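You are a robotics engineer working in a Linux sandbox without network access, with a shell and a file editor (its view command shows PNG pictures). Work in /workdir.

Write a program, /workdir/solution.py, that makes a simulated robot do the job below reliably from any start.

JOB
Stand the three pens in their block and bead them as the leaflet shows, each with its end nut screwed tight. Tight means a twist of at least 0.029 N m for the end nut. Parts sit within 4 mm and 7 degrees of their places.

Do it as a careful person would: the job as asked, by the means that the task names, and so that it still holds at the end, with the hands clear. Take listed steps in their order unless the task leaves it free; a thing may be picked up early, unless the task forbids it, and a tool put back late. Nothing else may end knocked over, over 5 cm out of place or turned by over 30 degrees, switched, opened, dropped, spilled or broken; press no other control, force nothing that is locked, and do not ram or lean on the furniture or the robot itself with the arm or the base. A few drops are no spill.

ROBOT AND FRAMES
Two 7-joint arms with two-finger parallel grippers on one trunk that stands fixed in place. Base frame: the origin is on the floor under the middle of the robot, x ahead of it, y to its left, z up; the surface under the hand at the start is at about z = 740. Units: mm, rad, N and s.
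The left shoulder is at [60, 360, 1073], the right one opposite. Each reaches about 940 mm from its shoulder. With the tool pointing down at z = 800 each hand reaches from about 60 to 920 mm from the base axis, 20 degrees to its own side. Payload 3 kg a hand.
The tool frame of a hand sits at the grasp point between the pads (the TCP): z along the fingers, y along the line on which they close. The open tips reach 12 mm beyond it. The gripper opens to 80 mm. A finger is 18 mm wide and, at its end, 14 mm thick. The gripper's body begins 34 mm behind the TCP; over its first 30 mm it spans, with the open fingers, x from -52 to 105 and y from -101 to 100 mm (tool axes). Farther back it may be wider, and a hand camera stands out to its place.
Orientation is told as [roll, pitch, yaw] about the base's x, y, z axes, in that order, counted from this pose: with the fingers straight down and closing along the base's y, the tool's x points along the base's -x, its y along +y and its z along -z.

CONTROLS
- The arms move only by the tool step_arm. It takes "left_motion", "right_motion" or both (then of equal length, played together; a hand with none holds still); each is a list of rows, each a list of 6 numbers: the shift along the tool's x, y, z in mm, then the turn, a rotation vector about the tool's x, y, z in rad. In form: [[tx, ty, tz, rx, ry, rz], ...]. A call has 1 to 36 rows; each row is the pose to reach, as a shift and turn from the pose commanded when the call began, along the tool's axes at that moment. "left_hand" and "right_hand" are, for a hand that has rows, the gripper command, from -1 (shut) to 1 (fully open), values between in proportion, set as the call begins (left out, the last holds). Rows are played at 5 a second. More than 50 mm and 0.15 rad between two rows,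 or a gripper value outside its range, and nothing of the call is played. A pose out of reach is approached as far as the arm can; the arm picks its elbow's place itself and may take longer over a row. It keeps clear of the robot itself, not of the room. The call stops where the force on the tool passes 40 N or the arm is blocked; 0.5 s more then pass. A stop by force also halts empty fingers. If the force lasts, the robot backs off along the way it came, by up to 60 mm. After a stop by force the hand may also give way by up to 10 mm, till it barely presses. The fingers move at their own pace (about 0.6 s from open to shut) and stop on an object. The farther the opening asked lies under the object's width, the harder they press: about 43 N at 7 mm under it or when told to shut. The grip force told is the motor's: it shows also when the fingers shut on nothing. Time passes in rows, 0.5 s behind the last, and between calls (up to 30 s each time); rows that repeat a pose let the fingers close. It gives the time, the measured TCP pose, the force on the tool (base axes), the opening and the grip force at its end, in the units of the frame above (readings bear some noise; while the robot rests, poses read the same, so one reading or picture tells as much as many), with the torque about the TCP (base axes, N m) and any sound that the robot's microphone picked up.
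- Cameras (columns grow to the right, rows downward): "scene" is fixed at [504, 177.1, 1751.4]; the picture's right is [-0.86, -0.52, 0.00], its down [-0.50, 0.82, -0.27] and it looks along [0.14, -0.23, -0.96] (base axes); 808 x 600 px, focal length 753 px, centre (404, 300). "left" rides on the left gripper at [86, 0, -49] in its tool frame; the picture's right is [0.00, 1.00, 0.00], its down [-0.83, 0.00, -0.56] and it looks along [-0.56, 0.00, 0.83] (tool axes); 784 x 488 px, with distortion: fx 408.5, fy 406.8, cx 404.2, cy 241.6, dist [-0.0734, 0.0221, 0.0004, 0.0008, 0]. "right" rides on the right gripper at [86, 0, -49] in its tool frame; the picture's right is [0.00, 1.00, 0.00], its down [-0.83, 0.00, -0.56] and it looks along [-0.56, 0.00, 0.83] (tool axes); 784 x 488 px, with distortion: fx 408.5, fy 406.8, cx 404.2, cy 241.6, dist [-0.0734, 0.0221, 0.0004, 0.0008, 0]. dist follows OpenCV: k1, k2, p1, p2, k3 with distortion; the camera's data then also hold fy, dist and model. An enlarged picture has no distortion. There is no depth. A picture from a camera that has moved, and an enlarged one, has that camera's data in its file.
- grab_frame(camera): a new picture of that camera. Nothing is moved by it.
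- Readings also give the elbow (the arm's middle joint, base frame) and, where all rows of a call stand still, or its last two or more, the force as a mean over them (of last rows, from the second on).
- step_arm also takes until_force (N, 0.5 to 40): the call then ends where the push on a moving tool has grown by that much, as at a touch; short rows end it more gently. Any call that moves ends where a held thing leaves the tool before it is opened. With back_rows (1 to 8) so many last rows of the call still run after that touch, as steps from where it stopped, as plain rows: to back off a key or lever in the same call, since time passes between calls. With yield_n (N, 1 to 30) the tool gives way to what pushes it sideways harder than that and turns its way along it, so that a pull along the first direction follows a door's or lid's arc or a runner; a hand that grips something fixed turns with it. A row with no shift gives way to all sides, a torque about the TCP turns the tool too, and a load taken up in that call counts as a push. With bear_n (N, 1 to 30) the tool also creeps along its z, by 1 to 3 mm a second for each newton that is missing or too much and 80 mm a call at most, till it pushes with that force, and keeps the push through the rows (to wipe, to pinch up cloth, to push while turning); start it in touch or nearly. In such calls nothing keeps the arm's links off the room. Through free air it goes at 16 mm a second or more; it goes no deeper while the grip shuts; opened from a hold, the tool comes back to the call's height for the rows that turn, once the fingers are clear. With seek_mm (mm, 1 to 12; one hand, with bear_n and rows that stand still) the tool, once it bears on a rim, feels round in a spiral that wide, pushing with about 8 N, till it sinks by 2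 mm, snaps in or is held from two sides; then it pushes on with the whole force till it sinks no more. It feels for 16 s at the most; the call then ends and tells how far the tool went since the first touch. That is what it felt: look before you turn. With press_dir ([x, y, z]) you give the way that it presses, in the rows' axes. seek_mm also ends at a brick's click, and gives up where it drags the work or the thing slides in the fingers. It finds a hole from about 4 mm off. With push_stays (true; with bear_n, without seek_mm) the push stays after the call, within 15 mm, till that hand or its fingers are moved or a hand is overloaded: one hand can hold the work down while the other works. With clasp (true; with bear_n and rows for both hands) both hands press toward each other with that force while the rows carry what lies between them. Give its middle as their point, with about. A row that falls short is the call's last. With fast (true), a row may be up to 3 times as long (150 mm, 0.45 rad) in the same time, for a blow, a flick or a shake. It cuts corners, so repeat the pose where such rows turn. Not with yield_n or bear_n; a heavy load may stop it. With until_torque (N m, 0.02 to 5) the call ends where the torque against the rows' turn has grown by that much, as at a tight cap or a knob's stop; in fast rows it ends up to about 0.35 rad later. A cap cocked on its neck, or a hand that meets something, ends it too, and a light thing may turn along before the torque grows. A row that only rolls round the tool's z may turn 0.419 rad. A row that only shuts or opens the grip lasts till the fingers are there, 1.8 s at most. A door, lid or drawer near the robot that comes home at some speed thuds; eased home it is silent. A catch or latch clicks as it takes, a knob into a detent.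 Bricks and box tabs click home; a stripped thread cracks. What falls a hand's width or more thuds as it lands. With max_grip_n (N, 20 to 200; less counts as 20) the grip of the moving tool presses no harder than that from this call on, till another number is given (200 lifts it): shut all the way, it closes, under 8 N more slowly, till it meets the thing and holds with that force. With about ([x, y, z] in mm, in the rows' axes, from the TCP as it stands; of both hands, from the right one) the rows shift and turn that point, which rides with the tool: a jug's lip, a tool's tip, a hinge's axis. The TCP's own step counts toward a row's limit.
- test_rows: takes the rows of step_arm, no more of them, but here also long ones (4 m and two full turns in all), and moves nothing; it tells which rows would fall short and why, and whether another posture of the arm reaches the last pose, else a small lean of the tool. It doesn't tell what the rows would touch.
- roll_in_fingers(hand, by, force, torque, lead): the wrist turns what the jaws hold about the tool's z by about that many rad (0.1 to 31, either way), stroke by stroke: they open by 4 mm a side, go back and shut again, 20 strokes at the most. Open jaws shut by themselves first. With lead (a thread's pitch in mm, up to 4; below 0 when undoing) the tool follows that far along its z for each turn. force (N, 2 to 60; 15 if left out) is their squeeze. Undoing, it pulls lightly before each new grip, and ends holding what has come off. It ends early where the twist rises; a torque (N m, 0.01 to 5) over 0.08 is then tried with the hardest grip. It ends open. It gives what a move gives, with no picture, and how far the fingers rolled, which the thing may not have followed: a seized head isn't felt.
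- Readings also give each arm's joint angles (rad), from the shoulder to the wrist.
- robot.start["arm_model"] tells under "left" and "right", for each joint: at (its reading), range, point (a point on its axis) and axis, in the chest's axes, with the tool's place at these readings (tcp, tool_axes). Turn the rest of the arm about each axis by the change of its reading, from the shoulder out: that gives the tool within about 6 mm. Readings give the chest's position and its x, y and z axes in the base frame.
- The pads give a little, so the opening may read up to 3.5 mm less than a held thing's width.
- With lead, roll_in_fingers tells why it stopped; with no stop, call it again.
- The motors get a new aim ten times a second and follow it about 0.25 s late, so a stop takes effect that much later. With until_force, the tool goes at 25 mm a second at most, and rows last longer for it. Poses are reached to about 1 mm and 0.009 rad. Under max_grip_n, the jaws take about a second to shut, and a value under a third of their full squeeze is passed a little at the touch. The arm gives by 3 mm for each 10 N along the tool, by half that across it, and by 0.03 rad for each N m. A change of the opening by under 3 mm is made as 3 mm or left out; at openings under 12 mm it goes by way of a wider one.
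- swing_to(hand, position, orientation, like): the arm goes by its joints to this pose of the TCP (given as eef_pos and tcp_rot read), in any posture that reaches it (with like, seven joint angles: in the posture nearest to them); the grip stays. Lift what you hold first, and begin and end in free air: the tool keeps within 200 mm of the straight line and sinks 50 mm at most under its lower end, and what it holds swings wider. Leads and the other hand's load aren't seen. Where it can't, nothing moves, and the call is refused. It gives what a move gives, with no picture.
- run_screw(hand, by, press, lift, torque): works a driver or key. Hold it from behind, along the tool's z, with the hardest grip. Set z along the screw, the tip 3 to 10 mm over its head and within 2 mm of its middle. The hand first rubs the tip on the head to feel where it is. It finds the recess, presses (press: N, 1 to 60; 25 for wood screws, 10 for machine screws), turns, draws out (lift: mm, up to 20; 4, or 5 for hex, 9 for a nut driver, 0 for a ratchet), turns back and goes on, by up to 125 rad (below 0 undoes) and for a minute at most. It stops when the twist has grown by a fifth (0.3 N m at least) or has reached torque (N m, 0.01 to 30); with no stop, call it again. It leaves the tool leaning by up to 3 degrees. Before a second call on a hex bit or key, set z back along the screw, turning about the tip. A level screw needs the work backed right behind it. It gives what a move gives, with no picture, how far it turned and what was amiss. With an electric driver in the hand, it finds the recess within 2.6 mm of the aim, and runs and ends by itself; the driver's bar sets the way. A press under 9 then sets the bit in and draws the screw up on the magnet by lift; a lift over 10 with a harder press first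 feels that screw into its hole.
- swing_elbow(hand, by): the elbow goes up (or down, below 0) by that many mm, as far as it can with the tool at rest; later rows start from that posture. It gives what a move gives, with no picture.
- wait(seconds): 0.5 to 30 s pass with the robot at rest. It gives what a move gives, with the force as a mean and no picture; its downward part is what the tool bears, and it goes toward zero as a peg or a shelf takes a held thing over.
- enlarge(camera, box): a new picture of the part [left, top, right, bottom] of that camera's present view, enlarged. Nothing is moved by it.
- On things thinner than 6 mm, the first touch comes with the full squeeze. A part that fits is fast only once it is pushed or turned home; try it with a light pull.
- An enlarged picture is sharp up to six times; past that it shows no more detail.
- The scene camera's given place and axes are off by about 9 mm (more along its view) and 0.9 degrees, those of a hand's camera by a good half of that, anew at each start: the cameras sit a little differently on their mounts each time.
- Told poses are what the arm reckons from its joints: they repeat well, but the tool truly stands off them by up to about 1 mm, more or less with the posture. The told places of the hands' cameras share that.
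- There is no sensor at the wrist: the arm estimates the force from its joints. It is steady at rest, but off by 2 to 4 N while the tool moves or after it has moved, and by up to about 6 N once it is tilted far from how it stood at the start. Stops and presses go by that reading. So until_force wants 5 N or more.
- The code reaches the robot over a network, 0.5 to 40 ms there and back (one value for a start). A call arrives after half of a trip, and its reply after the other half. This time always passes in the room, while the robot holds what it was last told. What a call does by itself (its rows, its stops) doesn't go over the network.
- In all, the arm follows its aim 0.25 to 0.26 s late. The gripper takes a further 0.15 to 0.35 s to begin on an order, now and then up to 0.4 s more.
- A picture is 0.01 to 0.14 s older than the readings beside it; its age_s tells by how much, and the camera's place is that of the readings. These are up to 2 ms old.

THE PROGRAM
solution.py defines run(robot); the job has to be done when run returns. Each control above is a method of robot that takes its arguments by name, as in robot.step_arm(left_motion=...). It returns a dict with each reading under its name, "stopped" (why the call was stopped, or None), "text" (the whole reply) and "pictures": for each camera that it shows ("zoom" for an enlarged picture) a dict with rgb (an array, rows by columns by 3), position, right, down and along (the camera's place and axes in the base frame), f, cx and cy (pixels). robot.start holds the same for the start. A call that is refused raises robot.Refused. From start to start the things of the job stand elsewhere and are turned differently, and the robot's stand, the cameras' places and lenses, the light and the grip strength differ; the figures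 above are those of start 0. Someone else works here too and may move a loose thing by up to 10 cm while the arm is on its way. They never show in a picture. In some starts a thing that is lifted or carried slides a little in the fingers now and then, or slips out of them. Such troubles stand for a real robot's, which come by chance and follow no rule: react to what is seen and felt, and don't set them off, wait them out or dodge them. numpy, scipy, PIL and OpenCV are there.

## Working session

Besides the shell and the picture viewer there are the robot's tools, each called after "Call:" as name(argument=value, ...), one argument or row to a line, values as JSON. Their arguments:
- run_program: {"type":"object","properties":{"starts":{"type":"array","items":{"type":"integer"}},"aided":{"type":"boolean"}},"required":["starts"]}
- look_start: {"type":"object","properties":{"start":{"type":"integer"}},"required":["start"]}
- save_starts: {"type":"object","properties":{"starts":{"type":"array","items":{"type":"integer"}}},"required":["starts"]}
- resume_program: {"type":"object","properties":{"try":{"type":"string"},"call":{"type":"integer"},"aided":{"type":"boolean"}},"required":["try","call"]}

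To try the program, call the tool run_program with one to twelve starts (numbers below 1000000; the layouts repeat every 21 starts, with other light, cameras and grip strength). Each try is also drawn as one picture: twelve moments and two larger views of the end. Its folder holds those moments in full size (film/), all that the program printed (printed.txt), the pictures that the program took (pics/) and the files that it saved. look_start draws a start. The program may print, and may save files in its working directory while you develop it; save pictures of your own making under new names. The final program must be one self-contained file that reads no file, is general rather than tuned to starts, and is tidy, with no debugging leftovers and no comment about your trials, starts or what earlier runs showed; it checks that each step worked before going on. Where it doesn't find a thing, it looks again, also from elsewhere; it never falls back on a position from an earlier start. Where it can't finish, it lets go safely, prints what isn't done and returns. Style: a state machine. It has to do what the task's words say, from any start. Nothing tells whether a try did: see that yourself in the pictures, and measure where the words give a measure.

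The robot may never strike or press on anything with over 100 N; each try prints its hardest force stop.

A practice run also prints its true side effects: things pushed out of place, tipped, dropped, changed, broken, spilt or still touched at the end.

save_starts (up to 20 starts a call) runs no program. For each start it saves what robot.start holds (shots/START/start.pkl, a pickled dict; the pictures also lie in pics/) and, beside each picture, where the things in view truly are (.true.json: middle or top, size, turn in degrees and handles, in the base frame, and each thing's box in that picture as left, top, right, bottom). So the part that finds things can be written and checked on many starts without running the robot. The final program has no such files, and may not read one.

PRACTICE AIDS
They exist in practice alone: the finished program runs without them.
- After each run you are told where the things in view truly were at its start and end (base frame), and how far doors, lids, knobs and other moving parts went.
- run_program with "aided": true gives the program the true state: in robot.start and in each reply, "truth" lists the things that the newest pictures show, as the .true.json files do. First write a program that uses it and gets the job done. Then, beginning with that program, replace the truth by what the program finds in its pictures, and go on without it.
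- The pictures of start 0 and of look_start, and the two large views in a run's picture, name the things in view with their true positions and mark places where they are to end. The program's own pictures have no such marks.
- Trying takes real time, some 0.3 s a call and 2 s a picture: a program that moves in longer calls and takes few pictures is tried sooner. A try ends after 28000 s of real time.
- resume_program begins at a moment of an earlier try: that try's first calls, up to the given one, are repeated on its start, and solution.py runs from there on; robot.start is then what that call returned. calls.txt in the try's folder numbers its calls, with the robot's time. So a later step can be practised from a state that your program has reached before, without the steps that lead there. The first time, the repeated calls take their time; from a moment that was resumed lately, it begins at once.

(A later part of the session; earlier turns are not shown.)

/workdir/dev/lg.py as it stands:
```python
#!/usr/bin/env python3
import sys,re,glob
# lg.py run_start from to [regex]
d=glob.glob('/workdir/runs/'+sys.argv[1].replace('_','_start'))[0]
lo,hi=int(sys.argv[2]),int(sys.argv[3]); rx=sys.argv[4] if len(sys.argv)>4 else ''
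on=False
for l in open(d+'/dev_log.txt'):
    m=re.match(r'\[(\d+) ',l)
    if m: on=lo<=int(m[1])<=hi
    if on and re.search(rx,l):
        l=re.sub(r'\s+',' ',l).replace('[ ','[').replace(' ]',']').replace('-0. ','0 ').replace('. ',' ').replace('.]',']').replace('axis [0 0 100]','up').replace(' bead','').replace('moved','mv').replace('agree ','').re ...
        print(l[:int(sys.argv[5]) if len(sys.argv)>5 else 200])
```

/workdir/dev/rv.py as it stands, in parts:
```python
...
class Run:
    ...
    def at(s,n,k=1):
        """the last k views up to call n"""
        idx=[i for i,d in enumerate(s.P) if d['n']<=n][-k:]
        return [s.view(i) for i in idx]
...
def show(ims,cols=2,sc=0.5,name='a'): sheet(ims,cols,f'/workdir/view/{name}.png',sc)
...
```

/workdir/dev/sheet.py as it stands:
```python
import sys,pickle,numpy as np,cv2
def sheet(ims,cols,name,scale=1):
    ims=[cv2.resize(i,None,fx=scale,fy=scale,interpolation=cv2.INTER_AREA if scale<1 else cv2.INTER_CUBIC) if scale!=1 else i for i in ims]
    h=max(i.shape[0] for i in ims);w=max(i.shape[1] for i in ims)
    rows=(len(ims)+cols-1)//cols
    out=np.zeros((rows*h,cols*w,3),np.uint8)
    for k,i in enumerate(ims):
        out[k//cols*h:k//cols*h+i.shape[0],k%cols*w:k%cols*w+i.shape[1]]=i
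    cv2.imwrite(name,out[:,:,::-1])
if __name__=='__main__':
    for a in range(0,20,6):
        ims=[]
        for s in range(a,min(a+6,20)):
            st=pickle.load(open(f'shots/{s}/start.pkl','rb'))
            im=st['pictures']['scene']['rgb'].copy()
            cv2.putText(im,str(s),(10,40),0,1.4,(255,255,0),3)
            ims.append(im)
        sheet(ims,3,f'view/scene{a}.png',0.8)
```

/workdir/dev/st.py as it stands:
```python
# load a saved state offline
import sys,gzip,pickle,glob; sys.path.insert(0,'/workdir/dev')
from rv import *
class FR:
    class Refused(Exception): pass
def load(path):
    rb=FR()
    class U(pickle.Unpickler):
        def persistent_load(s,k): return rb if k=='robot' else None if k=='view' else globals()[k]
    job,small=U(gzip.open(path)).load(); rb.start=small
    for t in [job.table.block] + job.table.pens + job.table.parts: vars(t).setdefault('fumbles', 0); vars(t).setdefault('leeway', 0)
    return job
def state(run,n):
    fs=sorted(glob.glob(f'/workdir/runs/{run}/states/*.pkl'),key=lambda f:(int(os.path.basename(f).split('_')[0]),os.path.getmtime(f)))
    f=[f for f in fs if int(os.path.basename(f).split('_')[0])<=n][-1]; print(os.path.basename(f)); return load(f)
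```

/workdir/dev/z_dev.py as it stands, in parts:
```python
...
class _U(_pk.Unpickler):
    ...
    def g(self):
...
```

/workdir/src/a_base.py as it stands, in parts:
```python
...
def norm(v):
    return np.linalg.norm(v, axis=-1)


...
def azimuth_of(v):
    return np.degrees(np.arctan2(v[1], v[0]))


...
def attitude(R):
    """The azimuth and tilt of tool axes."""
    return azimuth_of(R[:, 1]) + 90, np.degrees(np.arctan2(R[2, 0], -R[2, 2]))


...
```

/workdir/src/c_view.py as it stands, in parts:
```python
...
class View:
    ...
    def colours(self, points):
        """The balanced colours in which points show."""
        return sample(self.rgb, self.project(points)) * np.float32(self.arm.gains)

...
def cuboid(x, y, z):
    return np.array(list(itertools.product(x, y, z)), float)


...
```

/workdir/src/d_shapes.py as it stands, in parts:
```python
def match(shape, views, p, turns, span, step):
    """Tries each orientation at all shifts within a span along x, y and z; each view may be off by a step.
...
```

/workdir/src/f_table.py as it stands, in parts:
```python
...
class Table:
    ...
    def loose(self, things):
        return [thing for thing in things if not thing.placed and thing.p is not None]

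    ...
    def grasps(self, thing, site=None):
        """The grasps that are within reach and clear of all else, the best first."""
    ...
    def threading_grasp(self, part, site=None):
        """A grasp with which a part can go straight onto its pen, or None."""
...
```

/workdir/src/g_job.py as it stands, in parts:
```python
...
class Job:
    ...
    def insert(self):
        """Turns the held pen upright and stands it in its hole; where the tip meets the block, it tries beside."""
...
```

```bash
cd /workdir && python3 dev/lg.py 029_1 330 490 '' 190 | head -70
```

```text
[334 482s] loc 1 [665.2 245.2 758.5] mv [-0.5 0.1 0] axis [100 2.2 -0.4] 0.81 | teal pen err [-0.8 0.2 -0.5] t 90 
[340 489s] grip 9.8 
[341 489s] loc 1 [684.5 245.9 759.9] mv [1.9 -0.3 1.8] axis [100 2.2 -0.7] 0.75 | teal pen err [18.5 0.9 0.9] t 90 
[343 490s] loc 1 [684.2 246.1 804.4] mv [-0.1 0 -0] axis [100 2 -0.4] 0.69 | teal pen err [18.2 0.1 0.4] t 90 
[343 490s] insert teal pen left [650 245.3 763.9] [1.1 -12.2] off [-54.4 0.3 15.5] 
[350 500s] fit 2 [636.3 25.7 739.8] mv [-0.5 -0.1 0.2] az 98.5 share 0.85 
[350 500s] loc 2 [636.3 25.7 763] mv [-0.5 -0.1 0.2] up 0.87 | pen block err [-0.7 0.7 0] t 0 
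[352 502s] loc 1 [577 16.8 897.7] mv [0.1 0 0] axis [-0.2 0.5 100] 0.76 | teal pen err [-1 -0.2 18.7] t 0 
[357 507s] STOP step_arm stopped in row 7 (left hand): until_force [632 24.7 827.6] 
[364 514s] fit 2 [636.8 26.1 739.8] mv [0.5 0.4 0] az 98.5 share 0.73 
[364 514s] loc 2 [636.8 26.1 763] mv [0.5 0.4 0] up 0.84 | pen block err [-0.2 0.1 0] t 0 
[364 514s] loc 2 [635.6 26.2 842] mv [-1.3 0.2 0.7] axis [0.2 -0.2 100] 0.81 | teal pen err [-1.4 0.2 20] t 0 
[364 514s] choose 
[364 514s] fetch black pen left [651.2 346.4 763.1] [1.5 -11.5] off [-55.3 0 16.6] 
[369 526s] loc 1 [662.7 346.4 758.5] mv [-4.5 -0.4 0] axis [100 2.5 0.9] 0.81 | black pen err [-0.3 0.4 -0.5] t 90 
[374 532s] grip 9.6 
[375 532s] loc 1 [681.8 347.2 760] mv [1.6 0.1 3] axis [100 2.5 -0.8] 0.78 | black pen err [18.8 0.2 1] t 90 
[377 534s] loc 1 [680.6 347.7 805.3] mv [-0.1 0 1.5] axis [100 2.5 -0.8] 0.72 | black pen err [17.6 0.7 0.3] t 90 
[377 534s] insert black pen left [647 346.5 762.7] [1.7 -11.4] off [-54.4 -0.1 14.5] 
[384 544s] fit 2 [636.9 26.2 739.7] mv [0.2 0.1 -0.1] az 98.5 share 0.82 
[384 544s] loc 2 [636.9 26.2 762.9] mv [0.2 0.1 -0.1] up 0.81 | pen block err [-0.1 0.2 -0.1] t 0 
[386 545s] loc 1 [567 86.5 896.8] mv [-0.5 -0.5 -0.1] axis [0.4 0.2 100] 0.77 | black pen err [-1 0.5 17.8] t 0 
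[391 551s] STOP step_arm stopped in row 7 (left hand): until_force [623.8 94.6 827.3] 
[398 558s] fit 2 [637.5 26 739.4] mv [0.6 -0.2 -0.3] az 98.5 share 0.76 
[398 558s] loc 2 [637.5 26 762.6] mv [0.6 -0.2 -0.3] up 0.77 | pen block err [0.5 0 -0.4] t 0 
[398 558s] loc 2 [626.7 95.2 841.4] mv [-1.8 0.1 0.5] axis [1.5 -0.2 100] 0.81 | black pen err [-0.3 0.2 19.4] t 1 
[398 558s] choose 
[398 558s] fetch white round right [619.4 -401.1 753.5] [180 0] off [0 0 3.3] 
[406 573s] loc 1 [619.1 -401.4 750.2] mv [-0.3 -0.2 0] up 0.92 | white round err [-0.9 -0.4 0.2] t 0 
[412 580s] grip 19.9 
[413 580s] loc 1 [619 -400.8 749.9] mv [0 -0.1 -0.3] axis [-0.9 0 100] 0.75 | white round err [-1 0.2 -0.1] t 0 
[415 581s] loc 1 [619.2 -402.1 794.8] mv [0 -0.1 0] axis [-1.2 0 100] 0.72 | white round err [-0.8 -0.1 -0.2] t 0 
[415 581s] thread white round right [619.5 -400.7 753.8] [180.1 -0.2] off [0.4 0 3.6] 
[417 585s] off right [673.5 -80.5 935] by [0.5 -0.3 3.2] way [53.9 321.2 0.7] {} q4 1.69 ['right_ft_force: [0.1, -0.2, 0.9]'] 
[420 587s] loc 2 [647 -43.4 841] mv [-1.1 -0.1 0] axis [0.3 -0.1 100] 0.82 | pink pen err [0 -0.4 19] t 0 
[421 587s] loc 1 [629.6 -0.7 931.4] mv [0.1 0 -0.1] axis [0.2 -1.3 100] 0.83 | white round err [-1.4 0.3 -0.6] t 0 
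[429 597s] loc 1 [647.4 -44.2 839.8] mv [-0.2 -0.9 0.3] axis [-0.6 -0.2 100] 0.81 | white round err [-0.6 -0.2 -0.2] t 0 
[429 597s] choose 
[429 597s] fetch blue barrel right [597.9 -266.5 761.5] [225 0] off [0 0 2.4] 
[432 602s] loc 1 [598.8 -266.6 759.1] mv [0.9 -0.1 0.1] up 0.91 | blue barrel err [-1.2 -0.6 0.1] t 0 
[437 609s] grip 16.5 
[438 609s] loc 1 [598.9 -266.6 759] mv [0.1 0 -0.2] axis [1.1 -0.1 100] 0.74 | blue barrel err [-1.1 -0.6 -0] t 0 
[440 610s] loc 1 [598.7 -267 804.7] mv [0 0 0] axis [9.7 8.3 99.2] 0.63 | blue barrel err [-1.3 -1 0.7] t 9 
[440 610s] thread blue barrel right [599.1 -266.3 761.1] [225 -0.1] off [0.4 0 2] 
[445 615s] loc 2 [630.7 27 838.9] mv [-1.4 -1.2 -1.9] axis [-5.7 2.3 99.8] 0.01 | end nut err [-35.3 -59 -58.1] t 29 
[445 615s] SETBACK the rod of the teal pen is not where it was 
[445 615s] recover 
[449 623s] STOP step_arm stopped in row 5 (right hand): until_force [598.8 -265.8 764.9] 
[454 631s] survey 
[470 648s] find_fixtures 
[470 648s] find_pens 
[470 648s] fit 6 [621.4 -184.1 740] mv [-0.6 -0.1 -0] az 108.0 share 0.73 
[474 659s] fit 2 [667.1 146.4 739.2] mv [1.1 0.4 -0.8] az 130.6 share 0.68 
[474 659s] loc 2 [667.1 146.4 762.4] mv [1.1 0.4 -0.8] up 0.77 | pen block err [0.1 1.4 -0.6] t 0 
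[478 663s] loc 2 [712.7 89.3 840.4] mv [-0.7 0.7 -0.1] axis [0.7 -5 99.9] 0.69 | white round err [-0.3 0.3 0.4] t 3 
[478 663s] loc 2 [712.4 88.9 839.5] mv [-0.4 -1.1 0.6] axis [0.4 -6.1 99.8] 0.69 | white round err [-0.6 -0.1 -0.5] t 3 
[478 663s] loc 2 [717.2 84.5 861.9] mv [4.3 -4.3 2.9] axis [0.4 -6.1 99.8] 0.03 | white round err [4.2 -4.5 21.9] t 3 
[478 663s] loc 2 [716.8 83.2 878.3] mv [3.8 -4.3 -0.5] axis [0.4 -6.1 99.8] 0.01 | white round err [3.8 -5.8 38.3] t 3 
[478 663s] loc 2 [709.1 90.4 894.8] mv [-4 4 -3.1] axis [0.4 -6.1 99.8] 0.10 | white round err [-3.9 1.4 54.8] t 3 
[482 667s] loc 2 [666.1 144.7 841] mv [-0.5 -1.3 0.3] axis [-0.5 -0.4 100] 0.82 | teal pen err [-0.9 -0.3 19] t 0 
[482 667s] loc 2 [663.3 150.5 841.9] mv [-3.2 5 2.4] axis [-1.1 -1.7 100] 0.02 | teal pen err [-3.7 5.5 19.9] t 0 
[482 667s] loc 2 [670.4 141.1 859.6] mv [4.1 -4.1 0] axis [-1.1 -1.7 100] 0.01 | teal pen err [3.4 -3.9 37.6] t 0 
[482 667s] loc 2 [662 148.7 880.2] mv [-4 3.9 0.7] axis [-1.1 -1.7 100] -0.01 | teal pen err [-5 3.7 58.2] t 0 
[482 667s] loc 2 [662 148.8 895.6] mv [-3.8 4.4 -2.9] axis [-1.1 -1.7 100] 0.14 | teal pen err [-5 3.8 73.6] t 0 
[486 671s] loc 2 [620.6 198.8 839.3] mv [-0.6 -0.8 -1.4] axis [-0.3 0 100] 0.77 | black pen err [-0.4 -0.2 17.3] t 0 
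[486 671s] loc 2 [621.6 194.5 841] mv [0.6 -4.6 3.2] axis [-1 -0.7 100] -0.00 | black pen err [0.6 -4.5 19] t 0 
[486 671s] loc 2 [616.3 202.7 854.6] mv [-4.4 3.7 -3.2] axis [-1 -0.7 100] 0.03 | black pen err [-4.7 3.7 32.6] t 0 
[486 671s] loc 2 [624.9 195.8 881] mv [4.3 -3.1 3.2] axis [-1 -0.7 100] 0.01 | black pen err [3.9 -3.2 59] t 0 
[486 671s] loc 2 [624.6 194.6 893.4] mv [4.2 -4.1 -3.4] axis [-1 -0.7 100] 0.19 | black pen err [3.6 -4.4 71.4] t 0 
[486 671s] find_parts 
```

```bash
cd /workdir && sed -n 425,455p runs/029_start1/calls.txt | cut -c1-200; python3 dev/lg.py 029_1 0 200 'fit' 190 | head; python3 dev/rv.py 029_start1 3 0.5 429 438 440 445:2 470:6
```

```text
425 592.2 s step_arm
426 594.8 s step_arm
427 596.1 s step_arm
428 597.2 s step_arm
429 597.2 s enlarge
430 601.0 s step_arm
431 602.4 s step_arm
432 602.4 s enlarge
433 603.5 s step_arm
434 605.2 s step_arm
435 606.1 s step_arm
436 607.0 s step_arm
437 608.6 s step_arm
438 608.6 s enlarge
439 610.3 s step_arm
440 610.4 s enlarge
441 612.0 s step_arm
442 614.0 s step_arm
443 614.0 s enlarge
444 615.4 s step_arm
445 615.4 s enlarge
446 617.8 s step_arm
447 620.2 s step_arm
448 621.7 s step_arm
449 623.4 s step_arm
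450 624.5 s step_arm
451 626.2 s step_arm
452 627.5 s step_arm
453 629.7 s step_arm
454 630.8 s step_arm
455 632.1 s step_arm
[49 64s] fit 8 [733.7 130.4 739.5] mv [-0.3 4.4 -0.5] az 1.4 share 0.76 [1.9 3.1 -2.2 -7 4.9 -6.5 5.7] 
[90 122s] fit 9 [659.1 -207.9 739.2] mv [-4.9 4.1 -0.8] az 76.7 share 0.86 [-0.3 -1.7 -6.2 4.8 8.9 6.5 -1.4] 
[90 122s] fit 6 [659.3 -207.7 740] mv [-0.7 0.3 0] az 76.7 share 0.81 
[99 142s] fit 2 [733.6 130.4 739.7] mv [0.6 0.4 -0.3] az 1.3 share 0.77 
```

View /workdir/view/a.png

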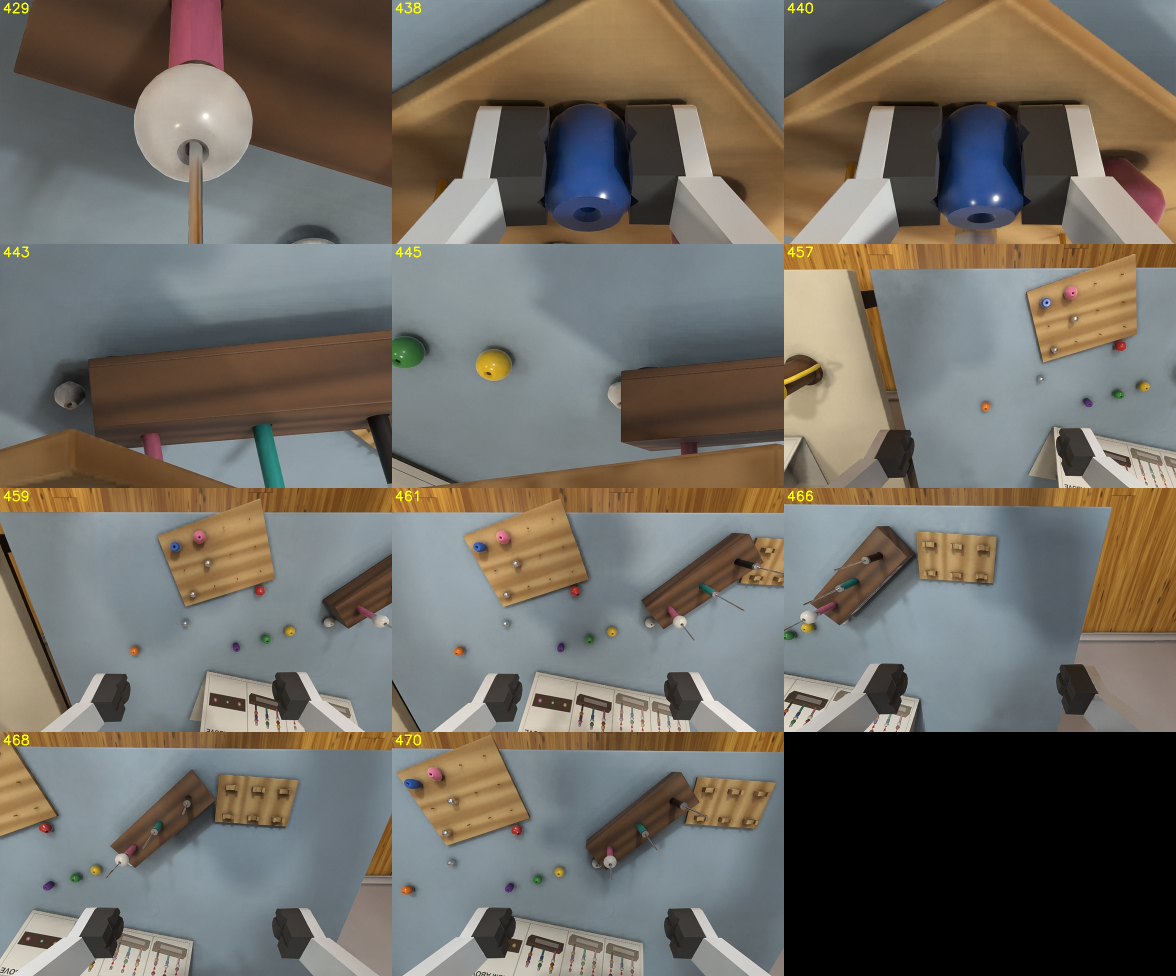

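View /workdir/runs/029_start1/film.png

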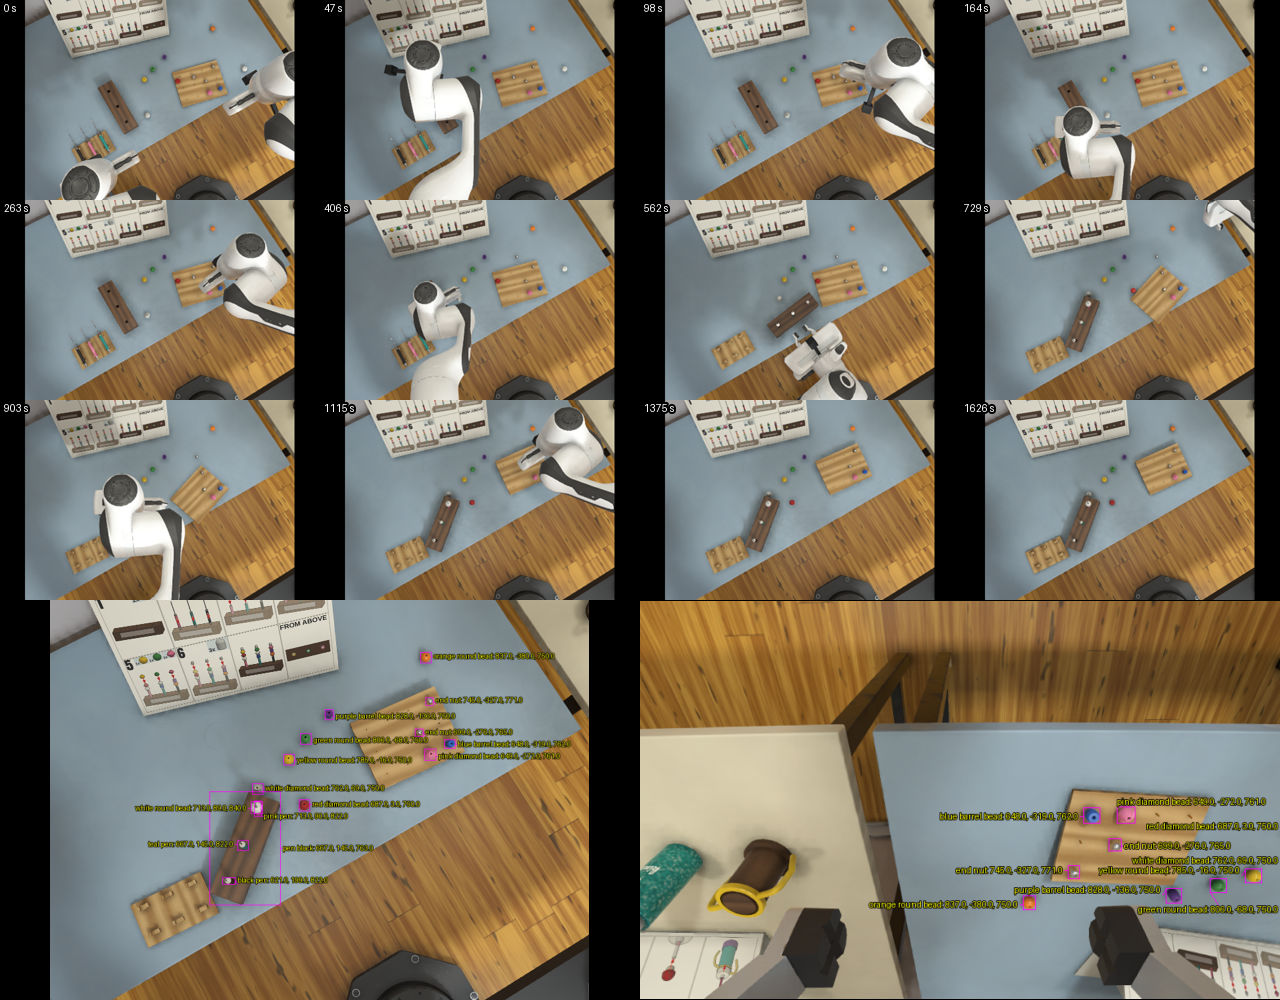

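```bash
cd /workdir && python3 - <<'E'
import json,glob
for s in range(0,40):
    fs=glob.glob(f'shots/{s}/pics/*.true.json')+glob.glob(f'shots/{s}/*.true.json')
    seen={}
    for f in fs:
        d=json.load(open(f)); d=d if isinstance(d,list) else d.get('things',d)
        for t in d:
            if 'bead' in t['name'] or 'nut' in t['name']:
                if t['centre'][2]>752: seen[(t['name'],tuple(round(c) for c in t['centre'][:2]))]=(round(t['centre'][2],1),t.get('tilt'))
    print(s,'; '.join(f"{k[0].replace(' bead','').replace('end ','')} {v[0]} t{v[1]}" for k,v in seen.items()))
E
python3 dev/lg.py 029_1 690 730 '' 190 | tail -12; python3 dev/lg.py 029_1 111 186 'blue' 190
```

```text
0 nut 756.0 t0; nut 756.0 t0; nut 754.0 t90
1 red diamond 758.0 t0; blue barrel 759.0 t0; pink diamond 758.0 t0; nut 756.0 t0; nut 754.0 t90; nut 756.0 t0
2 pink diamond 758.0 t0; nut 756.0 t0; nut 756.0 t0; nut 754.0 t90
3 pink diamond 758.0 t0; nut 756.0 t0; nut 756.0 t0
4 blue barrel 758.0 t0; pink diamond 758.0 t0; nut 756.0 t0; nut 754.0 t90; nut 754.0 t90
5 nut 756.0 t0; nut 754.0 t90; nut 756.0 t0
6 white round 758.0 t0; purple barrel 758.0 t0; nut 756.0 t0; nut 756.0 t0; nut 756.0 t0
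7 pink diamond 758.0 t0; nut 756.0 t0; nut 754.0 t90; nut 756.0 t0
8 white diamond 758.0 t0; pink diamond 758.0 t1; nut 756.0 t0; nut 756.0 t0; nut 754.0 t90
9 pink diamond 758.0 t0; nut 756.0 t0; nut 754.0 t90; nut 754.0 t90
10 blue barrel 758.0 t0; white diamond 758.0 t0; nut 756.0 t0; nut 756.0 t0
11 purple barrel 758.0 t0; pink diamond 758.0 t0; nut 756.0 t0; nut 756.0 t0; nut 756.0 t0
12 green round 758.0 t0; pink diamond 758.0 t0; nut 756.0 t0; nut 756.0 t0; nut 754.0 t90
13 pink diamond 758.0 t0; nut 756.0 t0; nut 756.0 t0; nut 756.0 t0
14 purple barrel 758.0 t0; pink diamond 758.0 t0; nut 756.0 t0; nut 756.0 t0; nut 756.0 t0
15 white round 758.0 t0; nut 756.0 t0; nut 754.0 t90; nut 756.0 t0
16 white round 758.0 t0; nut 756.0 t0; nut 756.0 t0; nut 756.0 t0
17 orange round 758.0 t0; pink diamond 758.0 t0; nut 756.0 t0; nut 756.0 t0; nut 754.0 t90
18 white round 758.0 t0; nut 756.0 t0; nut 756.0 t0; nut 754.0 t90
19 yellow round 758.0 t0; nut 756.0 t0; nut 756.0 t0; nut 756.0 t0
20 yellow round 758.0 t0; white diamond 758.0 t0; nut 756.0 t0; nut 756.0 t0; nut 756.0 t0
21 nut 756.0 t0; nut 756.0 t0; nut 754.0 t90
22 red diamond 758.0 t0; blue barrel 759.0 t0; pink diamond 758.0 t0; nut 756.0 t0; nut 754.0 t90; nut 756.0 t0
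23 pink diamond 758.0 t0; nut 756.0 t0; nut 756.0 t0; nut 754.0 t90
24 pink diamond 758.0 t0; nut 756.0 t0; nut 756.0 t0
25 blue barrel 758.0 t0; pink diamond 758.0 t0; nut 756.0 t0; nut 754.0 t90; nut 754.0 t90
26 nut 756.0 t0; nut 754.0 t90; nut 756.0 t0
27 white round 758.0 t0; purple barrel 758.0 t0; nut 756.0 t0; nut 756.0 t0; nut 756.0 t0
28 pink diamond 758.0 t0; nut 756.0 t0; nut 754.0 t90; nut 756.0 t0
29 white diamond 758.0 t0; pink diamond 758.0 t1; nut 756.0 t0; nut 756.0 t0; nut 754.0 t90
30 pink diamond 758.0 t0; nut 756.0 t0; nut 754.0 t90; nut 754.0 t90
31 blue barrel 758.0 t0; white diamond 758.0 t0; nut 756.0 t0; nut 756.0 t0
32 purple barrel 758.0 t0; pink diamond 758.0 t0; nut 756.0 t0; nut 756.0 t0; nut 756.0 t0
33 green round 758.0 t0; pink diamond 758.0 t0; nut 756.0 t0; nut 756.0 t0; nut 754.0 t90
34 pink diamond 758.0 t0; nut 756.0 t0; nut 756.0 t0; nut 756.0 t0
35 purple barrel 758.0 t0; pink diamond 758.0 t0; nut 756.0 t0; nut 756.0 t0; nut 756.0 t0
36 white round 758.0 t0; nut 756.0 t0; nut 754.0 t90; nut 756.0 t0
37 white round 758.0 t0; nut 756.0 t0; nut 756.0 t0; nut 756.0 t0
38 orange round 758.0 t0; pink diamond 758.0 t0; nut 756.0 t0; nut 756.0 t0; nut 754.0 t90
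39 white round 758.0 t0; nut 756.0 t0; nut 756.0 t0; nut 754.0 t90
[702 974s] rec barrel [597.4 -267 759.1] mv [-0.6 1 6.1] axis [-12.2 -10.2 98.7] 0.92 | blue barrel err [-0.6 0 0.1] t 9 
[702 974s] choose 
[702 974s] fetch blue barrel right [597 -267.4 763.4] [219.9 -15] off [0.6 0 4.3] 
[708 986s] loc 1 [597.3 -267.4 759.1] mv [-0.1 -0.4 0] axis [-12.2 -10.2 98.7] 0.92 | blue barrel err [-0.7 -0.4 0.1] t 9 
[713 992s] grip 16.6 
[714 992s] loc 1 [597.8 -267.9 758.9] mv [0.1 -0.1 -0.2] axis [-12.3 -11.5 98.6] 0.72 | blue barrel err [-1.2 0.1 -0.1] t 10 
[716 993s] loc 1 [597.9 -267.7 803.6] mv [0 0 0.3] axis [1.6 -2.5 100] 0.67 | blue barrel err [-2.1 -1.7 0.6] t 3 
[716 993s] set_down blue barrel right [597.4 -268.1 763.9] [220 -15.2] off [0.9 0 4.7] 
[720 998s] STOP step_arm stopped in row 3 (right hand): until_force [645.2 -320 768] 
[726 1004s] loc 2 [647.4 -318.5 762.5] mv [-0.4 0.4 0.1] axis [-28.3 -4.7 95.8] 0.96 | blue barrel err [-0.6 0.5 0.5] t 17 
[726 1004s] rec barrel [647.4 -318.5 762.5] mv [1.9 1.2 -0.7] axis [-28.3 -4.7 95.8] 0.96 | blue barrel err [-0.6 0.5 0.5] t 17 
[726 1004s] survey 
[154 217s] loc 2 [597.9 -266.5 759.1] mv [-0.1 -0.1 0.5] up 0.90 | blue barrel err [-1.1 -0.5 0.1] t 0 
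[154 217s] rec barrel [597.9 -266.5 759.1] mv [-0.1 1.5 6.1] up 0.90 | blue barrel err [-1.1 -0.5 0.1] t 0 
```

```bash
cd /workdir && grep -n "SETBACK" runs/029_start4/dev_log.txt | cut -c1-150; n=$(grep -m1 SETBACK runs/029_start4/dev_log.txt | sed 's/\[\([0-9]*\).*/\1/'); python3 dev/lg.py 029_4 $n $((n+130)) 'loc|survey|find' 170 | grep -v "0\.[01][0-9] |" | head -50
```

```text
200:[610 830s] SETBACK the purple barrel bead is not where it was
[616 839s] survey 
[632 856s] find_fixtures 
[632 856s] find_pens 
[639 871s] loc 2 [648 -46.4 762.8] mv [0 -0.4 -0.4] up 0.80 | pen block err [1 -1.4 -0.2] t 0 
[647 882s] loc 2 [646.8 24.6 841.2] mv [-2.3 1.2 0.1] axis [1.2 -0.2 100] 0.72 | white round err [-0.2 0.6 1.2] t 0 
[647 882s] loc 2 [646.8 24.3 839.5] mv [-1 0.3 -0.2] axis [-0.5 0.8 100] 0.61 | white round err [-0.2 0.3 -0.5] t 0 
[647 882s] loc 2 [647.1 24.6 859.8] mv [-0.5 0.5 0.1] axis [-0.5 0.8 100] 0.75 | red diamond err [0.1 0.6 -0.2] t 0 
[655 893s] loc 2 [646.7 -46.2 841.8] mv [-1.4 0.5 0.7] axis [0 -0.3 100] 0.69 | blue barrel err [0.7 -1.2 1.8] t 0 
[655 893s] loc 2 [646.9 -45.9 839.9] mv [-0.5 0.5 -0.4] axis [-1.2 0.1 100] 0.65 | blue barrel err [0.9 -0.9 -0.1] t 0 
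[655 893s] loc 2 [646.6 -46 860.4] mv [-0.6 0.3 0.1] axis [-1.2 0.1 100] 0.65 | white diamond err [0.6 -1 0.4] t 0 
[655 893s] loc 2 [642.6 -42.2 897.4] mv [-4 4.1 -1.9] axis [-1.2 0.1 100] 0.24 | white diamond err [-3.4 2.8 37.4] t 0 
[665 908s] loc 2 [706.6 -121.3 746.3] mv [14.7 -13.9 -9.1] axis [-5.6 -99.8 1.9] 0.28 | pink diamond err [-23.4 47.7 -11.7] t 0 
[665 908s] loc 2 [685 -45.5 743.7] mv [-7.4 15.1 -10.3] axis [-4.9 99.9 -0] 0.43 | pen block err [38 -0.5 -19.3] t 0 
[665 908s] survey 
[682 928s] find_fixtures 
[682 928s] find_pens 
[689 944s] loc 2 [648.3 -46.3 762.6] mv [0.3 1.7 -0.6] up 0.78 | pen block err [1.3 -1.3 -0.4] t 0 
[697 955s] loc 2 [646.5 24.7 841.4] mv [-3 1.2 0.5] axis [1.1 -0.2 100] 0.73 | white round err [-0.5 0.7 1.4] t 0 
[697 955s] loc 2 [646.4 24.3 839.8] mv [-1.4 0.2 -0] axis [-1.2 0.7 100] 0.61 | white round err [-0.6 0.3 -0.2] t 0 
[697 955s] loc 2 [646.7 24.7 860.1] mv [-0.8 0.4 0.3] axis [-1.2 0.7 100] 0.74 | red diamond err [-0.3 0.7 0.1] t 0 
[697 955s] loc 2 [650.2 20.3 895.6] mv [3.2 -4.3 -3.3] axis [-1.2 0.7 100] 0.25 | red diamond err [3.2 -3.7 35.6] t 0 
[705 966s] loc 2 [646.6 -46.1 842] mv [-2.3 0.4 1.1] axis [0.5 -0.2 100] 0.71 | blue barrel err [0.6 -1.1 2] t 0 
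[705 966s] loc 2 [646.7 -45.9 840.4] mv [-0.9 0.4 -0.1] axis [-1.3 0 100] 0.67 | blue barrel err [0.7 -0.9 0.4] t 0 
[705 966s] loc 2 [646.4 -46 860.7] mv [-0.9 0.2 0.1] axis [-1.3 0 100] 0.68 | white diamond err [0.4 -1 0.7] t 0 
[705 966s] loc 2 [642.5 -42.2 897.7] mv [-4.3 4.1 -1.8] axis [-1.3 0 100] 0.23 | white diamond err [-3.5 2.8 37.7] t 0 
[709 971s] survey 
[725 990s] find_fixtures 
[725 990s] find_pens 
[732 1006s] loc 2 [648.1 -46.3 762.9] mv [-3.9 -0.3 -0.3] up 0.79 | pen block err [1.1 -1.3 -0.1] t 0 
[740 1017s] loc 2 [646.2 24.4 841.4] mv [-3 0.9 0.2] axis [1.1 -0.2 100] 0.73 | white round err [-0.8 0.4 1.4] t 0 
[740 1017s] loc 2 [646.3 24 839.7] mv [-1.2 0.1 -0.2] axis [-1.3 0.5 100] 0.61 | white round err [-0.7 0 -0.3] t 0 
[740 1017s] loc 2 [646.8 24.5 859.9] mv [-0.4 0.4 -0] axis [-1.3 0.5 100] 0.73 | red diamond err [-0.2 0.5 -0.1] t 0 
[740 1017s] loc 2 [651.6 19.9 895.7] mv [4.8 -4.4 -3.2] axis [-1.3 0.5 100] 0.25 | red diamond err [4.6 -4.1 35.7] t 0 
```

```bash
cd /workdir && python3 dev/lg.py 029_17 100 330 'rec|survey|find' 170 | head -50
```

```text
[106 149s] find_parts 
[112 157s] rec barrel [676.1 260.7 751.4] mv [0.1 0.7 -1.6] up 0.88 | purple barrel err [0.1 0.7 1.4] t 0 
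[118 164s] rec round [635.7 143.5 750.9] mv [1.7 1.5 -2.1] up 0.88 | green round err [-0.3 0.5 0.9] t 0 
[125 173s] rec diamond [805.9 116.9 751.8] mv [-6.1 0.9 -1.2] up 0.85 | white diamond err [-0.1 0.9 1.8] t 0 
[125 173s] rec round [806.2 116.3 750.7] mv [-5.8 0.3 -2.3] axis [83 -18.5 52.6] 0.57 | white diamond err [0.2 0.3 0.7] t 0 
[132 184s] rec round [575.4 21.1 751.5] mv [1.4 1.1 -1.5] up 0.92 | yellow round err [-0.6 1.1 1.5] t 0 
[138 192s] rec diamond [653.5 6.5 751.3] mv [1.5 0.5 -1.7] up 0.89 | red diamond err [0.5 0.5 1.3] t 0 
[147 206s] rec diamond [604.2 -207.2 750.7] mv [2.2 0.8 -2.3] up 0.72 | white round err [0.2 -0.2 0.7] t 0 
[147 206s] rec round [604.1 -207.2 750.9] mv [2.1 0.8 -2.1] up 0.93 | white round err [0.1 -0.2 0.9] t 0 
[153 216s] rec diamond [678.2 -215.3 758.8] mv [-1.8 0.7 5.8] up 0.91 | pink diamond err [0.2 -0.3 0.8] t 0 
[160 225s] rec barrel [851 -242 750.3] mv [1 0 -2.7] up 0.91 | blue barrel err [0 0 0.3] t 0 
[166 232s] rec round [720.8 -248.2 759.1] mv [-1.2 1.8 6.1] up 0.87 | orange round err [-0.2 -0.2 1.1] t 0 
[172 239s] rec diamond [793.2 -224 752] mv [-2.8 0 -1] axis [93.8 -20.7 27.7] 0.38 | end nut err [-1.8 -1 -2] t 90 
[172 239s] rec round [794.3 -221.1 751.8] mv [-1.7 2.9 -1.2] axis [97.9 9.5 18.3] 0.35 | end nut err [-0.7 1.9 -2.2] t 90 
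[182 257s] rec diamond [911.6 97.7 757.7] mv [-8.4 5.7 4.7] axis [59.6 75.6 27] 0.26 | white diamond err [105.6 -18.3 7.7] t 0 
[182 257s] rec round [912.5 96.8 756.6] mv [-7.5 4.8 3.6] axis [62.7 11.1 77.1] 0.22 | white diamond err [106.5 -19.2 6.6] t 0 
[188 266s] rec diamond [856.4 206 759.5] mv [4.4 -10 6.5] axis [45.9 -55.7 69.2] 0.37 | white diamond err [50.4 90 9.5] t 0 
[188 266s] rec round [856.9 205.2 758.8] mv [4.9 -10.8 5.8] axis [91.8 20.2 34.1] 0.37 | white diamond err [50.9 89.2 8.8] t 0 
[194 276s] rec diamond [914.6 34.5 759.7] mv [12.6 -11.5 6.7] axis [28.5 -50.2 81.6] 0.33 | white diamond err [108.6 -81.5 9.7] t 0 
[194 276s] rec round [905.4 50.7 753.1] mv [3.4 4.7 0.1] axis [87.6 22.1 42.8] 0.22 | white diamond err [99.4 -65.3 3.1] t 0 
[200 285s] rec diamond [925.7 241.7 756.4] mv [11.7 -0.3 3.4] axis [31.1 -93.3 18] 0.15 | teal pen err [75.7 -93.3 -2.6] t 90 
[200 285s] rec round [925.2 241.3 755.8] mv [11.2 -0.7 2.8] axis [32 -92.8 18.9] 0.18 | teal pen err [75.2 -93.7 -3.2] t 90 
[206 294s] rec diamond [913.8 56.9 763.5] mv [-12.2 -5.1 10.5] axis [37.9 -54.5 74.8] 0.24 | white diamond err [107.8 -59.1 13.5] t 0 
[206 294s] rec round [914.8 57.4 763.1] mv [-11.2 -4.6 10.1] axis [69.5 33.2 63.7] 0.19 | white diamond err [108.8 -58.6 13.1] t 0 
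[212 303s] rec diamond [901 63.8 755.4] mv [3 1.8 2.4] axis [40.7 -66.9 62.2] 0.27 | white diamond err [95 -52.2 5.4] t 0 
[212 303s] rec round [907.9 54.9 747.6] mv [9.9 -7.1 -5.4] axis [96.5 13.9 22.4] 0.24 | white diamond err [101.9 -61.1 -2.4] t 0 
[221 320s] rec nut [719.7 -142.6 757.2] mv [-2.3 1.4 4.2] up 0.67 | end nut err [-0.3 0.4 1.2] t 0 
[227 326s] rec nut [725.5 -190 756.4] mv [-2.5 0 3.4] up 0.75 | end nut err [0.5 0 0.4] t 0 
[233 332s] rec nut [795.4 -223.4 755] mv [-2.6 0.6 2] axis [73.5 -67.8 0] 0.75 | end nut err [0.4 -0.4 1] t 90 
[233 332s] survey 
[251 354s] find_fixtures 
[251 354s] find_pens 
[268 380s] find_parts 
[273 387s] rec diamond [902.1 65.5 753.5] mv [6.1 -4.5 0.5] axis [50.7 -64.2 57.5] 0.26 | white diamond err [96.1 -50.5 3.5] t 0 
[279 395s] rec diamond [806.1 116.9 751.6] mv [-5.9 2.9 -1.4] up 0.81 | white diamond err [0.1 0.9 1.6] t 0 
[289 409s] rec diamond [970.9 -159.6 759.4] mv [2.9 12.4 6.4] axis [61.5 -61.7 49] 0.34 | blue barrel err [119.9 82.4 9.4] t 0 
[299 426s] rec diamond [970.8 249.4 745.2] mv [8.8 -4.6 -7.8] axis [67.8 -37.7 63.1] 0.18 | teal pen err [120.8 -85.6 -13.8] t 90 
[305 433s] rec diamond [941.3 111.5 762.5] mv [-12.7 -0.5 9.5] axis [14 -50.8 85] 0.29 | white diamond err [135.3 -4.5 12.5] t 0 
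[311 441s] rec diamond [953.5 88.3 754] mv [-4.5 0.3 1] axis [34.9 -53.9 76.7] 0.31 | white diamond err [147.5 -27.7 4] t 0 
[311 441s] survey 
[329 465s] find_fixtures 
[329 465s] find_pens 
```

```bash
cd /workdir && cat > /tmp/c.py <<'E'
import sys; sys.path.insert(0,'dev')
from rv import *
def hsv(v,c):
    patch=np.array(c)+cuboid(*[(-3,-1,1,3)]*3); x=v.colours(patch)
    h=cv2.cvtColor(x.reshape(-1,1,3).astype(np.float32),cv2.COLOR_RGB2HSV).reshape(-1,3)
    print(v.n,v.arm.side,v.arm.gains,'rgb',np.median(x,0),'hsv10/50/90',*np.percentile(h,[10,50,90],axis=0))
ims=[]
r=Run('029_start17')
for n in (125,279):
  for v in r.at(n,2): hsv(v,[806,116.5,751]); ims.append(v.rgb)
r=Run('029_start4')
for n in (661,709):
  for v in r.at(n,2): hsv(v,[647,-116,748+66]); ims.append(v.rgb); 
show(ims,4,0.38)
E
python3 /tmp/c.py
```

```text
123 left [0.9  0.9  0.93] rgb [70.2  68.69 67.23] hsv10/50/90 [13.48  0.03 51.48] [25.13  0.06 70.2 ] [ 48.06   0.08 124.02]
125 left [0.9  0.9  0.93] rgb [81.   79.09 78.43] hsv10/50/90 [15.91  0.01 59.67] [37.7   0.03 81.  ] [336.87   0.06 153.71]
277 left [0.83 0.83 0.87] rgb [64.66 62.57 61.05] hsv10/50/90 [13.42  0.03 46.42] [28.99  0.05 64.66] [65.94  0.07 96.16]
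279 left [0.83 0.83 0.87] rgb [75.85 74.25 74.04] hsv10/50/90 [13.07  0.01 55.79] [37.07  0.03 76.1 ] [339.6    0.05 141.  ]
657 right [0.98 0.99 1.01] rgb [30.52 24.16 15.2 ] hsv10/50/90 [17.84  0.09 26.58] [27.46  0.52 30.52] [206.9    0.58  34.45]
659 right [0.98 0.99 1.01] rgb [29.04 19.23 10.13] hsv10/50/90 [16.79  0.13 20.67] [27.96  0.6  29.04] [31.28  0.69 33.17]
707 right [0.98 0.99 1.01] rgb [32.48 24.82 16.21] hsv10/50/90 [17.75  0.08 29.53] [27.09  0.5  32.48] [303.83   0.58  36.42]
709 right [0.98 0.99 1.01] rgb [28.55 18.87 10.13] hsv10/50/90 [20.03  0.15 20.67] [26.96  0.58 28.55] [33.19  0.68 31.5 ]
```

View /workdir/view/a.png

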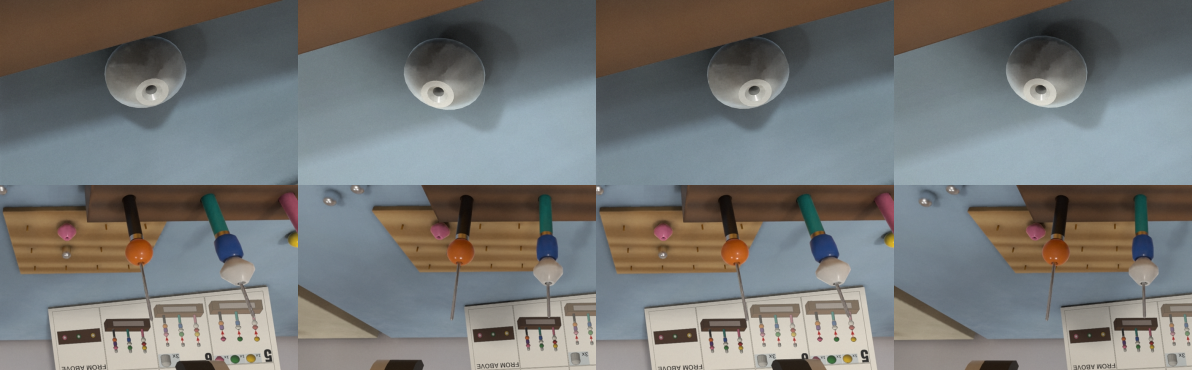

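```bash
cd /workdir && cat > dev/colstat.py <<'E'
import sys,re; sys.path.insert(0,'dev')
from rv import *
out=[]
for d in sorted(glob.glob('runs/02[5-9]_start*')+glob.glob('runs/03*_start*')):
    if not os.path.exists(d+'/pics.pkl') or '028' in d or '026' in d: continue
    r=Run(os.path.basename(d))
    if len(r.files)!=len(r.P): print('skip',d,len(r.files),len(r.P)); continue
    state=''
    for l in open(d+'/dev_log.txt'):
        m=re.match(r'\[(\d+) \d+s\] ([a-z_]+)',l)
        if m: state=m[2]
        m=re.match(r'\[(\d+) \d+s\]\s+locate (\d) \[(.*?)\] moved.*axis \[(.*?)\] agree ([\d.]+) \| (\w+) (\w+).* err \[(.*?)\] tilt',l)
        if not m or float(m[5])<0.55 or m[7] in('nut','block'): continue
        n,k=int(m[1]),int(m[2]); p=np.array(m[3].split(),float); e=np.array(m[8].split(),float); ax=np.array(m[4].split(),float)/100
        if m[7]=='pen':
            if state=='find_pens' and abs(ax[2])<0.3 and norm(e)<4: c=p-28*ax
            elif state=='insert' and k==2 and ax[2]>0.9: c=p-e-11*ax
            else: continue
        else:
            if norm(e)>3 or (k==1 and state!='thread') or (state=='thread' and p[2]>890): continue
            c=p
        V=r.at(n,k); patch=c+cuboid(*[(-3,-1,1,3)]*3)
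        out.append((os.path.basename(d),n,state,m[6],m[7],np.vstack([v.colours(patch) for v in V])))
pickle.dump(out,open('dev/colstat.pkl','wb'))
E
python3 dev/colstat.py; cat > /tmp/c.py <<'E'
import pickle,numpy as np,cv2,collections
np.set_printoptions(precision=2,suppress=True,linewidth=200)
D=collections.defaultdict(list)
for d,n,st,col,kind,x in pickle.load(open('/workdir/dev/colstat.pkl','rb')):
    h=cv2.cvtColor(np.median(x,0).reshape(1,1,3).astype(np.float32),cv2.COLOR_RGB2HSV).ravel()
    if col in('red','pink') and h[0]<180: h[0]+=360
    D[col+' '+kind].append(h)
for k,v in sorted(D.items()):
    v=np.array(v); print(k,len(v),*[np.percentile(v[:,i],[0,5,50,95,100]) for i in range(3)])
E
python3 /tmp/c.py
```

```text
black pen 84 [  0.     1.97  20.3  358.7  359.67] [0.04 0.05 0.11 0.45 0.53] [21.   25.4  36.14 41.44 42.87]
blue barrel 119 [215.87 218.11 220.45 221.38 221.8 ] [0.59 0.61 0.67 0.73 0.74] [ 84.08  91.34 124.76 166.74 174.56]
green round 70 [113.41 115.09 120.54 124.5  127.49] [0.46 0.47 0.49 0.51 0.52] [ 69.04  87.51 106.64 137.88 146.79]
orange round 56 [22.6  22.86 24.66 27.16 28.04] [0.78 0.78 0.8  0.83 0.84] [148.7  151.69 174.4  209.24 217.35]
pink diamond 54 [332.95 335.8  340.65 344.43 345.74] [0.42 0.43 0.47 0.48 0.49] [139.76 146.   181.06 208.62 220.5 ]
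pink pen 76 [335.24 337.06 340.77 345.32 346.43] [0.44 0.44 0.47 0.51 0.52] [111.46 127.72 162.64 189.09 198.15]
purple barrel 73 [265.06 268.24 272.71 281.71 287.3 ] [0.48 0.5  0.53 0.57 0.58] [ 61.18  75.3   99.52 136.77 148.63]
red diamond 96 [360.51 360.7  362.2  362.86 363.26] [0.7  0.71 0.74 0.76 0.77] [101.35 115.48 139.32 169.83 190.91]
teal pen 95 [171.31 173.69 177.16 179.16 181.44] [0.59 0.64 0.67 0.74 0.76] [ 64.69  81.2  111.56 127.82 131.37]
white diamond 105 [  7.08  19.5   30.54 217.6  346.89] [0.   0.01 0.05 0.1  0.13] [ 67.36  74.49 172.74 206.96 213.8 ]
white round 132 [  0.75  20.98  29.98 347.58 357.94] [0.   0.01 0.04 0.14 0.16] [127.83 146.4  187.06 225.52 235.06]
yellow round 70 [43.78 44.79 46.72 49.05 50.68] [0.73 0.77 0.8  0.82 0.83] [139.4  152.28 172.54 219.83 237.54]
```

```bash
cd /workdir && python3 dev/lg.py 029_15 100 760 'nut|SETB' 170 | head -24; cat > /tmp/c.py <<'E'
import sys; sys.path.insert(0,'dev')
from st import *
n=int([l for l in open('runs/029_start15/dev_log.txt') if 'SETBACK' in l][0][1:].split()[0])
job=state('029_start15',n-1); T=job.table
print(T.board.p, azimuth_of(T.board.R[:,0]))
for t in T.loose(T.parts):
    print(t,t.p,t.axis,t.moves,t.leeway,[(g.arm.side,np.array(attitude(g.R)).round(),g.righting_tilt) for g in list(T.grasps(t))[:6]], T.threading_grasp(t))
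    print((t.p-T.board.p)@T.board.R)
E
python3 /tmp/c.py
```

```text
[179 261s] loc 2 [749.8 -162.9 754.2] mv [0.3 0.1 -0.8] axis [75.3 65.8 0] 0.67 | end nut err [-0.2 0.1 0.2] t 90 
[179 261s] rec nut [749.8 -162.9 754.2] mv [-0.2 1.1 1.2] axis [75.3 65.8 0] 0.67 | end nut err [-0.2 0.1 0.2] t 90 
[185 268s] loc 2 [742.3 -217.6 757.2] mv [-0.2 -0.1 0.2] up 0.74 | end nut err [-0.7 0.4 1.2] t 0 
[185 268s] rec nut [742.3 -217.6 757.2] mv [-3.7 0.4 4.2] up 0.74 | end nut err [-0.7 0.4 1.2] t 0 
[191 275s] loc 2 [793.6 -264.9 756] mv [0.1 0.1 -0.5] up 0.86 | end nut err [-0.4 0.1 0] t 0 
[191 275s] rec nut [793.6 -264.9 756] mv [-4.4 1.1 3] up 0.86 | end nut err [-0.4 0.1 0] t 0 
[622 858s] SETBACK there is no way to take hold of the next thing 
[663 916s] SETBACK there is no way to take hold of the next thing 
[700 967s] SETBACK there is no way to take hold of the next thing 
[737 1019s] SETBACK there is no way to take hold of the next thing 
607_thread.pkl
[ 742.75 -193.46  740.  ] -89.48893333190091
pink diamond bead [ 620.7  -199.37  750.11] [-0.  0.  1.] 1 0 [('right', array([195.,   0.]), np.float64(1.3584866564997355e-09)), ('right', array([210.,   0.]), np.float64(1.2115322078898316e-09)), ('right', array([180.,   0.]), np.float64(1.4128573866400984e-09)), ('right', array([225.,   0.]), np.float64(9.820269042393193e-10)), ('right', array([165.,   0.]), np.float64(1.3709495760849677e-09)), ('right', array([240.,   0.]), np.float64(6.855884748802055e-10))] <rv.Grasp object at 0x7ff583399490>
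[   4.82 -122.1    10.11]
steel nut [ 749.77 -162.94  754.23] [0.75 0.66 0.  ] 0 0 [] None
[-30.46   7.29  14.23]
steel nut [ 742.3  -217.64  757.16] [ 0. -0.  1.] 0 0 [('right', array([195.,   0.]), np.float64(-2.5046050163490173e-10)), ('right', array([180.,   0.]), np.float64(-3.564822646276809e-10)), ('right', array([210.,   0.]), np.float64(-1.27370269361253e-10)), ('right', array([165.,   0.]), np.float64(-4.3821035040088025e-10)), ('right', array([225.,   0.]), np.float64(4.400036280042471e-12)), ('right', array([150.,   0.]), np.float64(-4.900751249711037e-10))] <rv.Grasp object at 0x7ff5833b1490>
[24.17 -0.66 17.16]
steel nut [ 793.57 -264.94  756.02] [ 0. -0.  1.] 0 0 [('right', array([180.,   0.]), np.float64(-2.0968374141789886e-10)), ('right', array([195.,   0.]), np.float64(-1.0092571034251861e-10)), ('right', array([165.,   0.]), np.float64(-3.04152172034416e-10)), ('right', array([210.,   0.]), np.float64(1.4710241105081985e-11)), ('right', array([150.,   0.]), np.float64(-3.778931347620172e-10)), ('right', array([225.,   0.]), np.float64(1.293437139311939e-10))] <rv.Grasp object at 0x7ff583399370>
[71.93 50.18 16.02]
```

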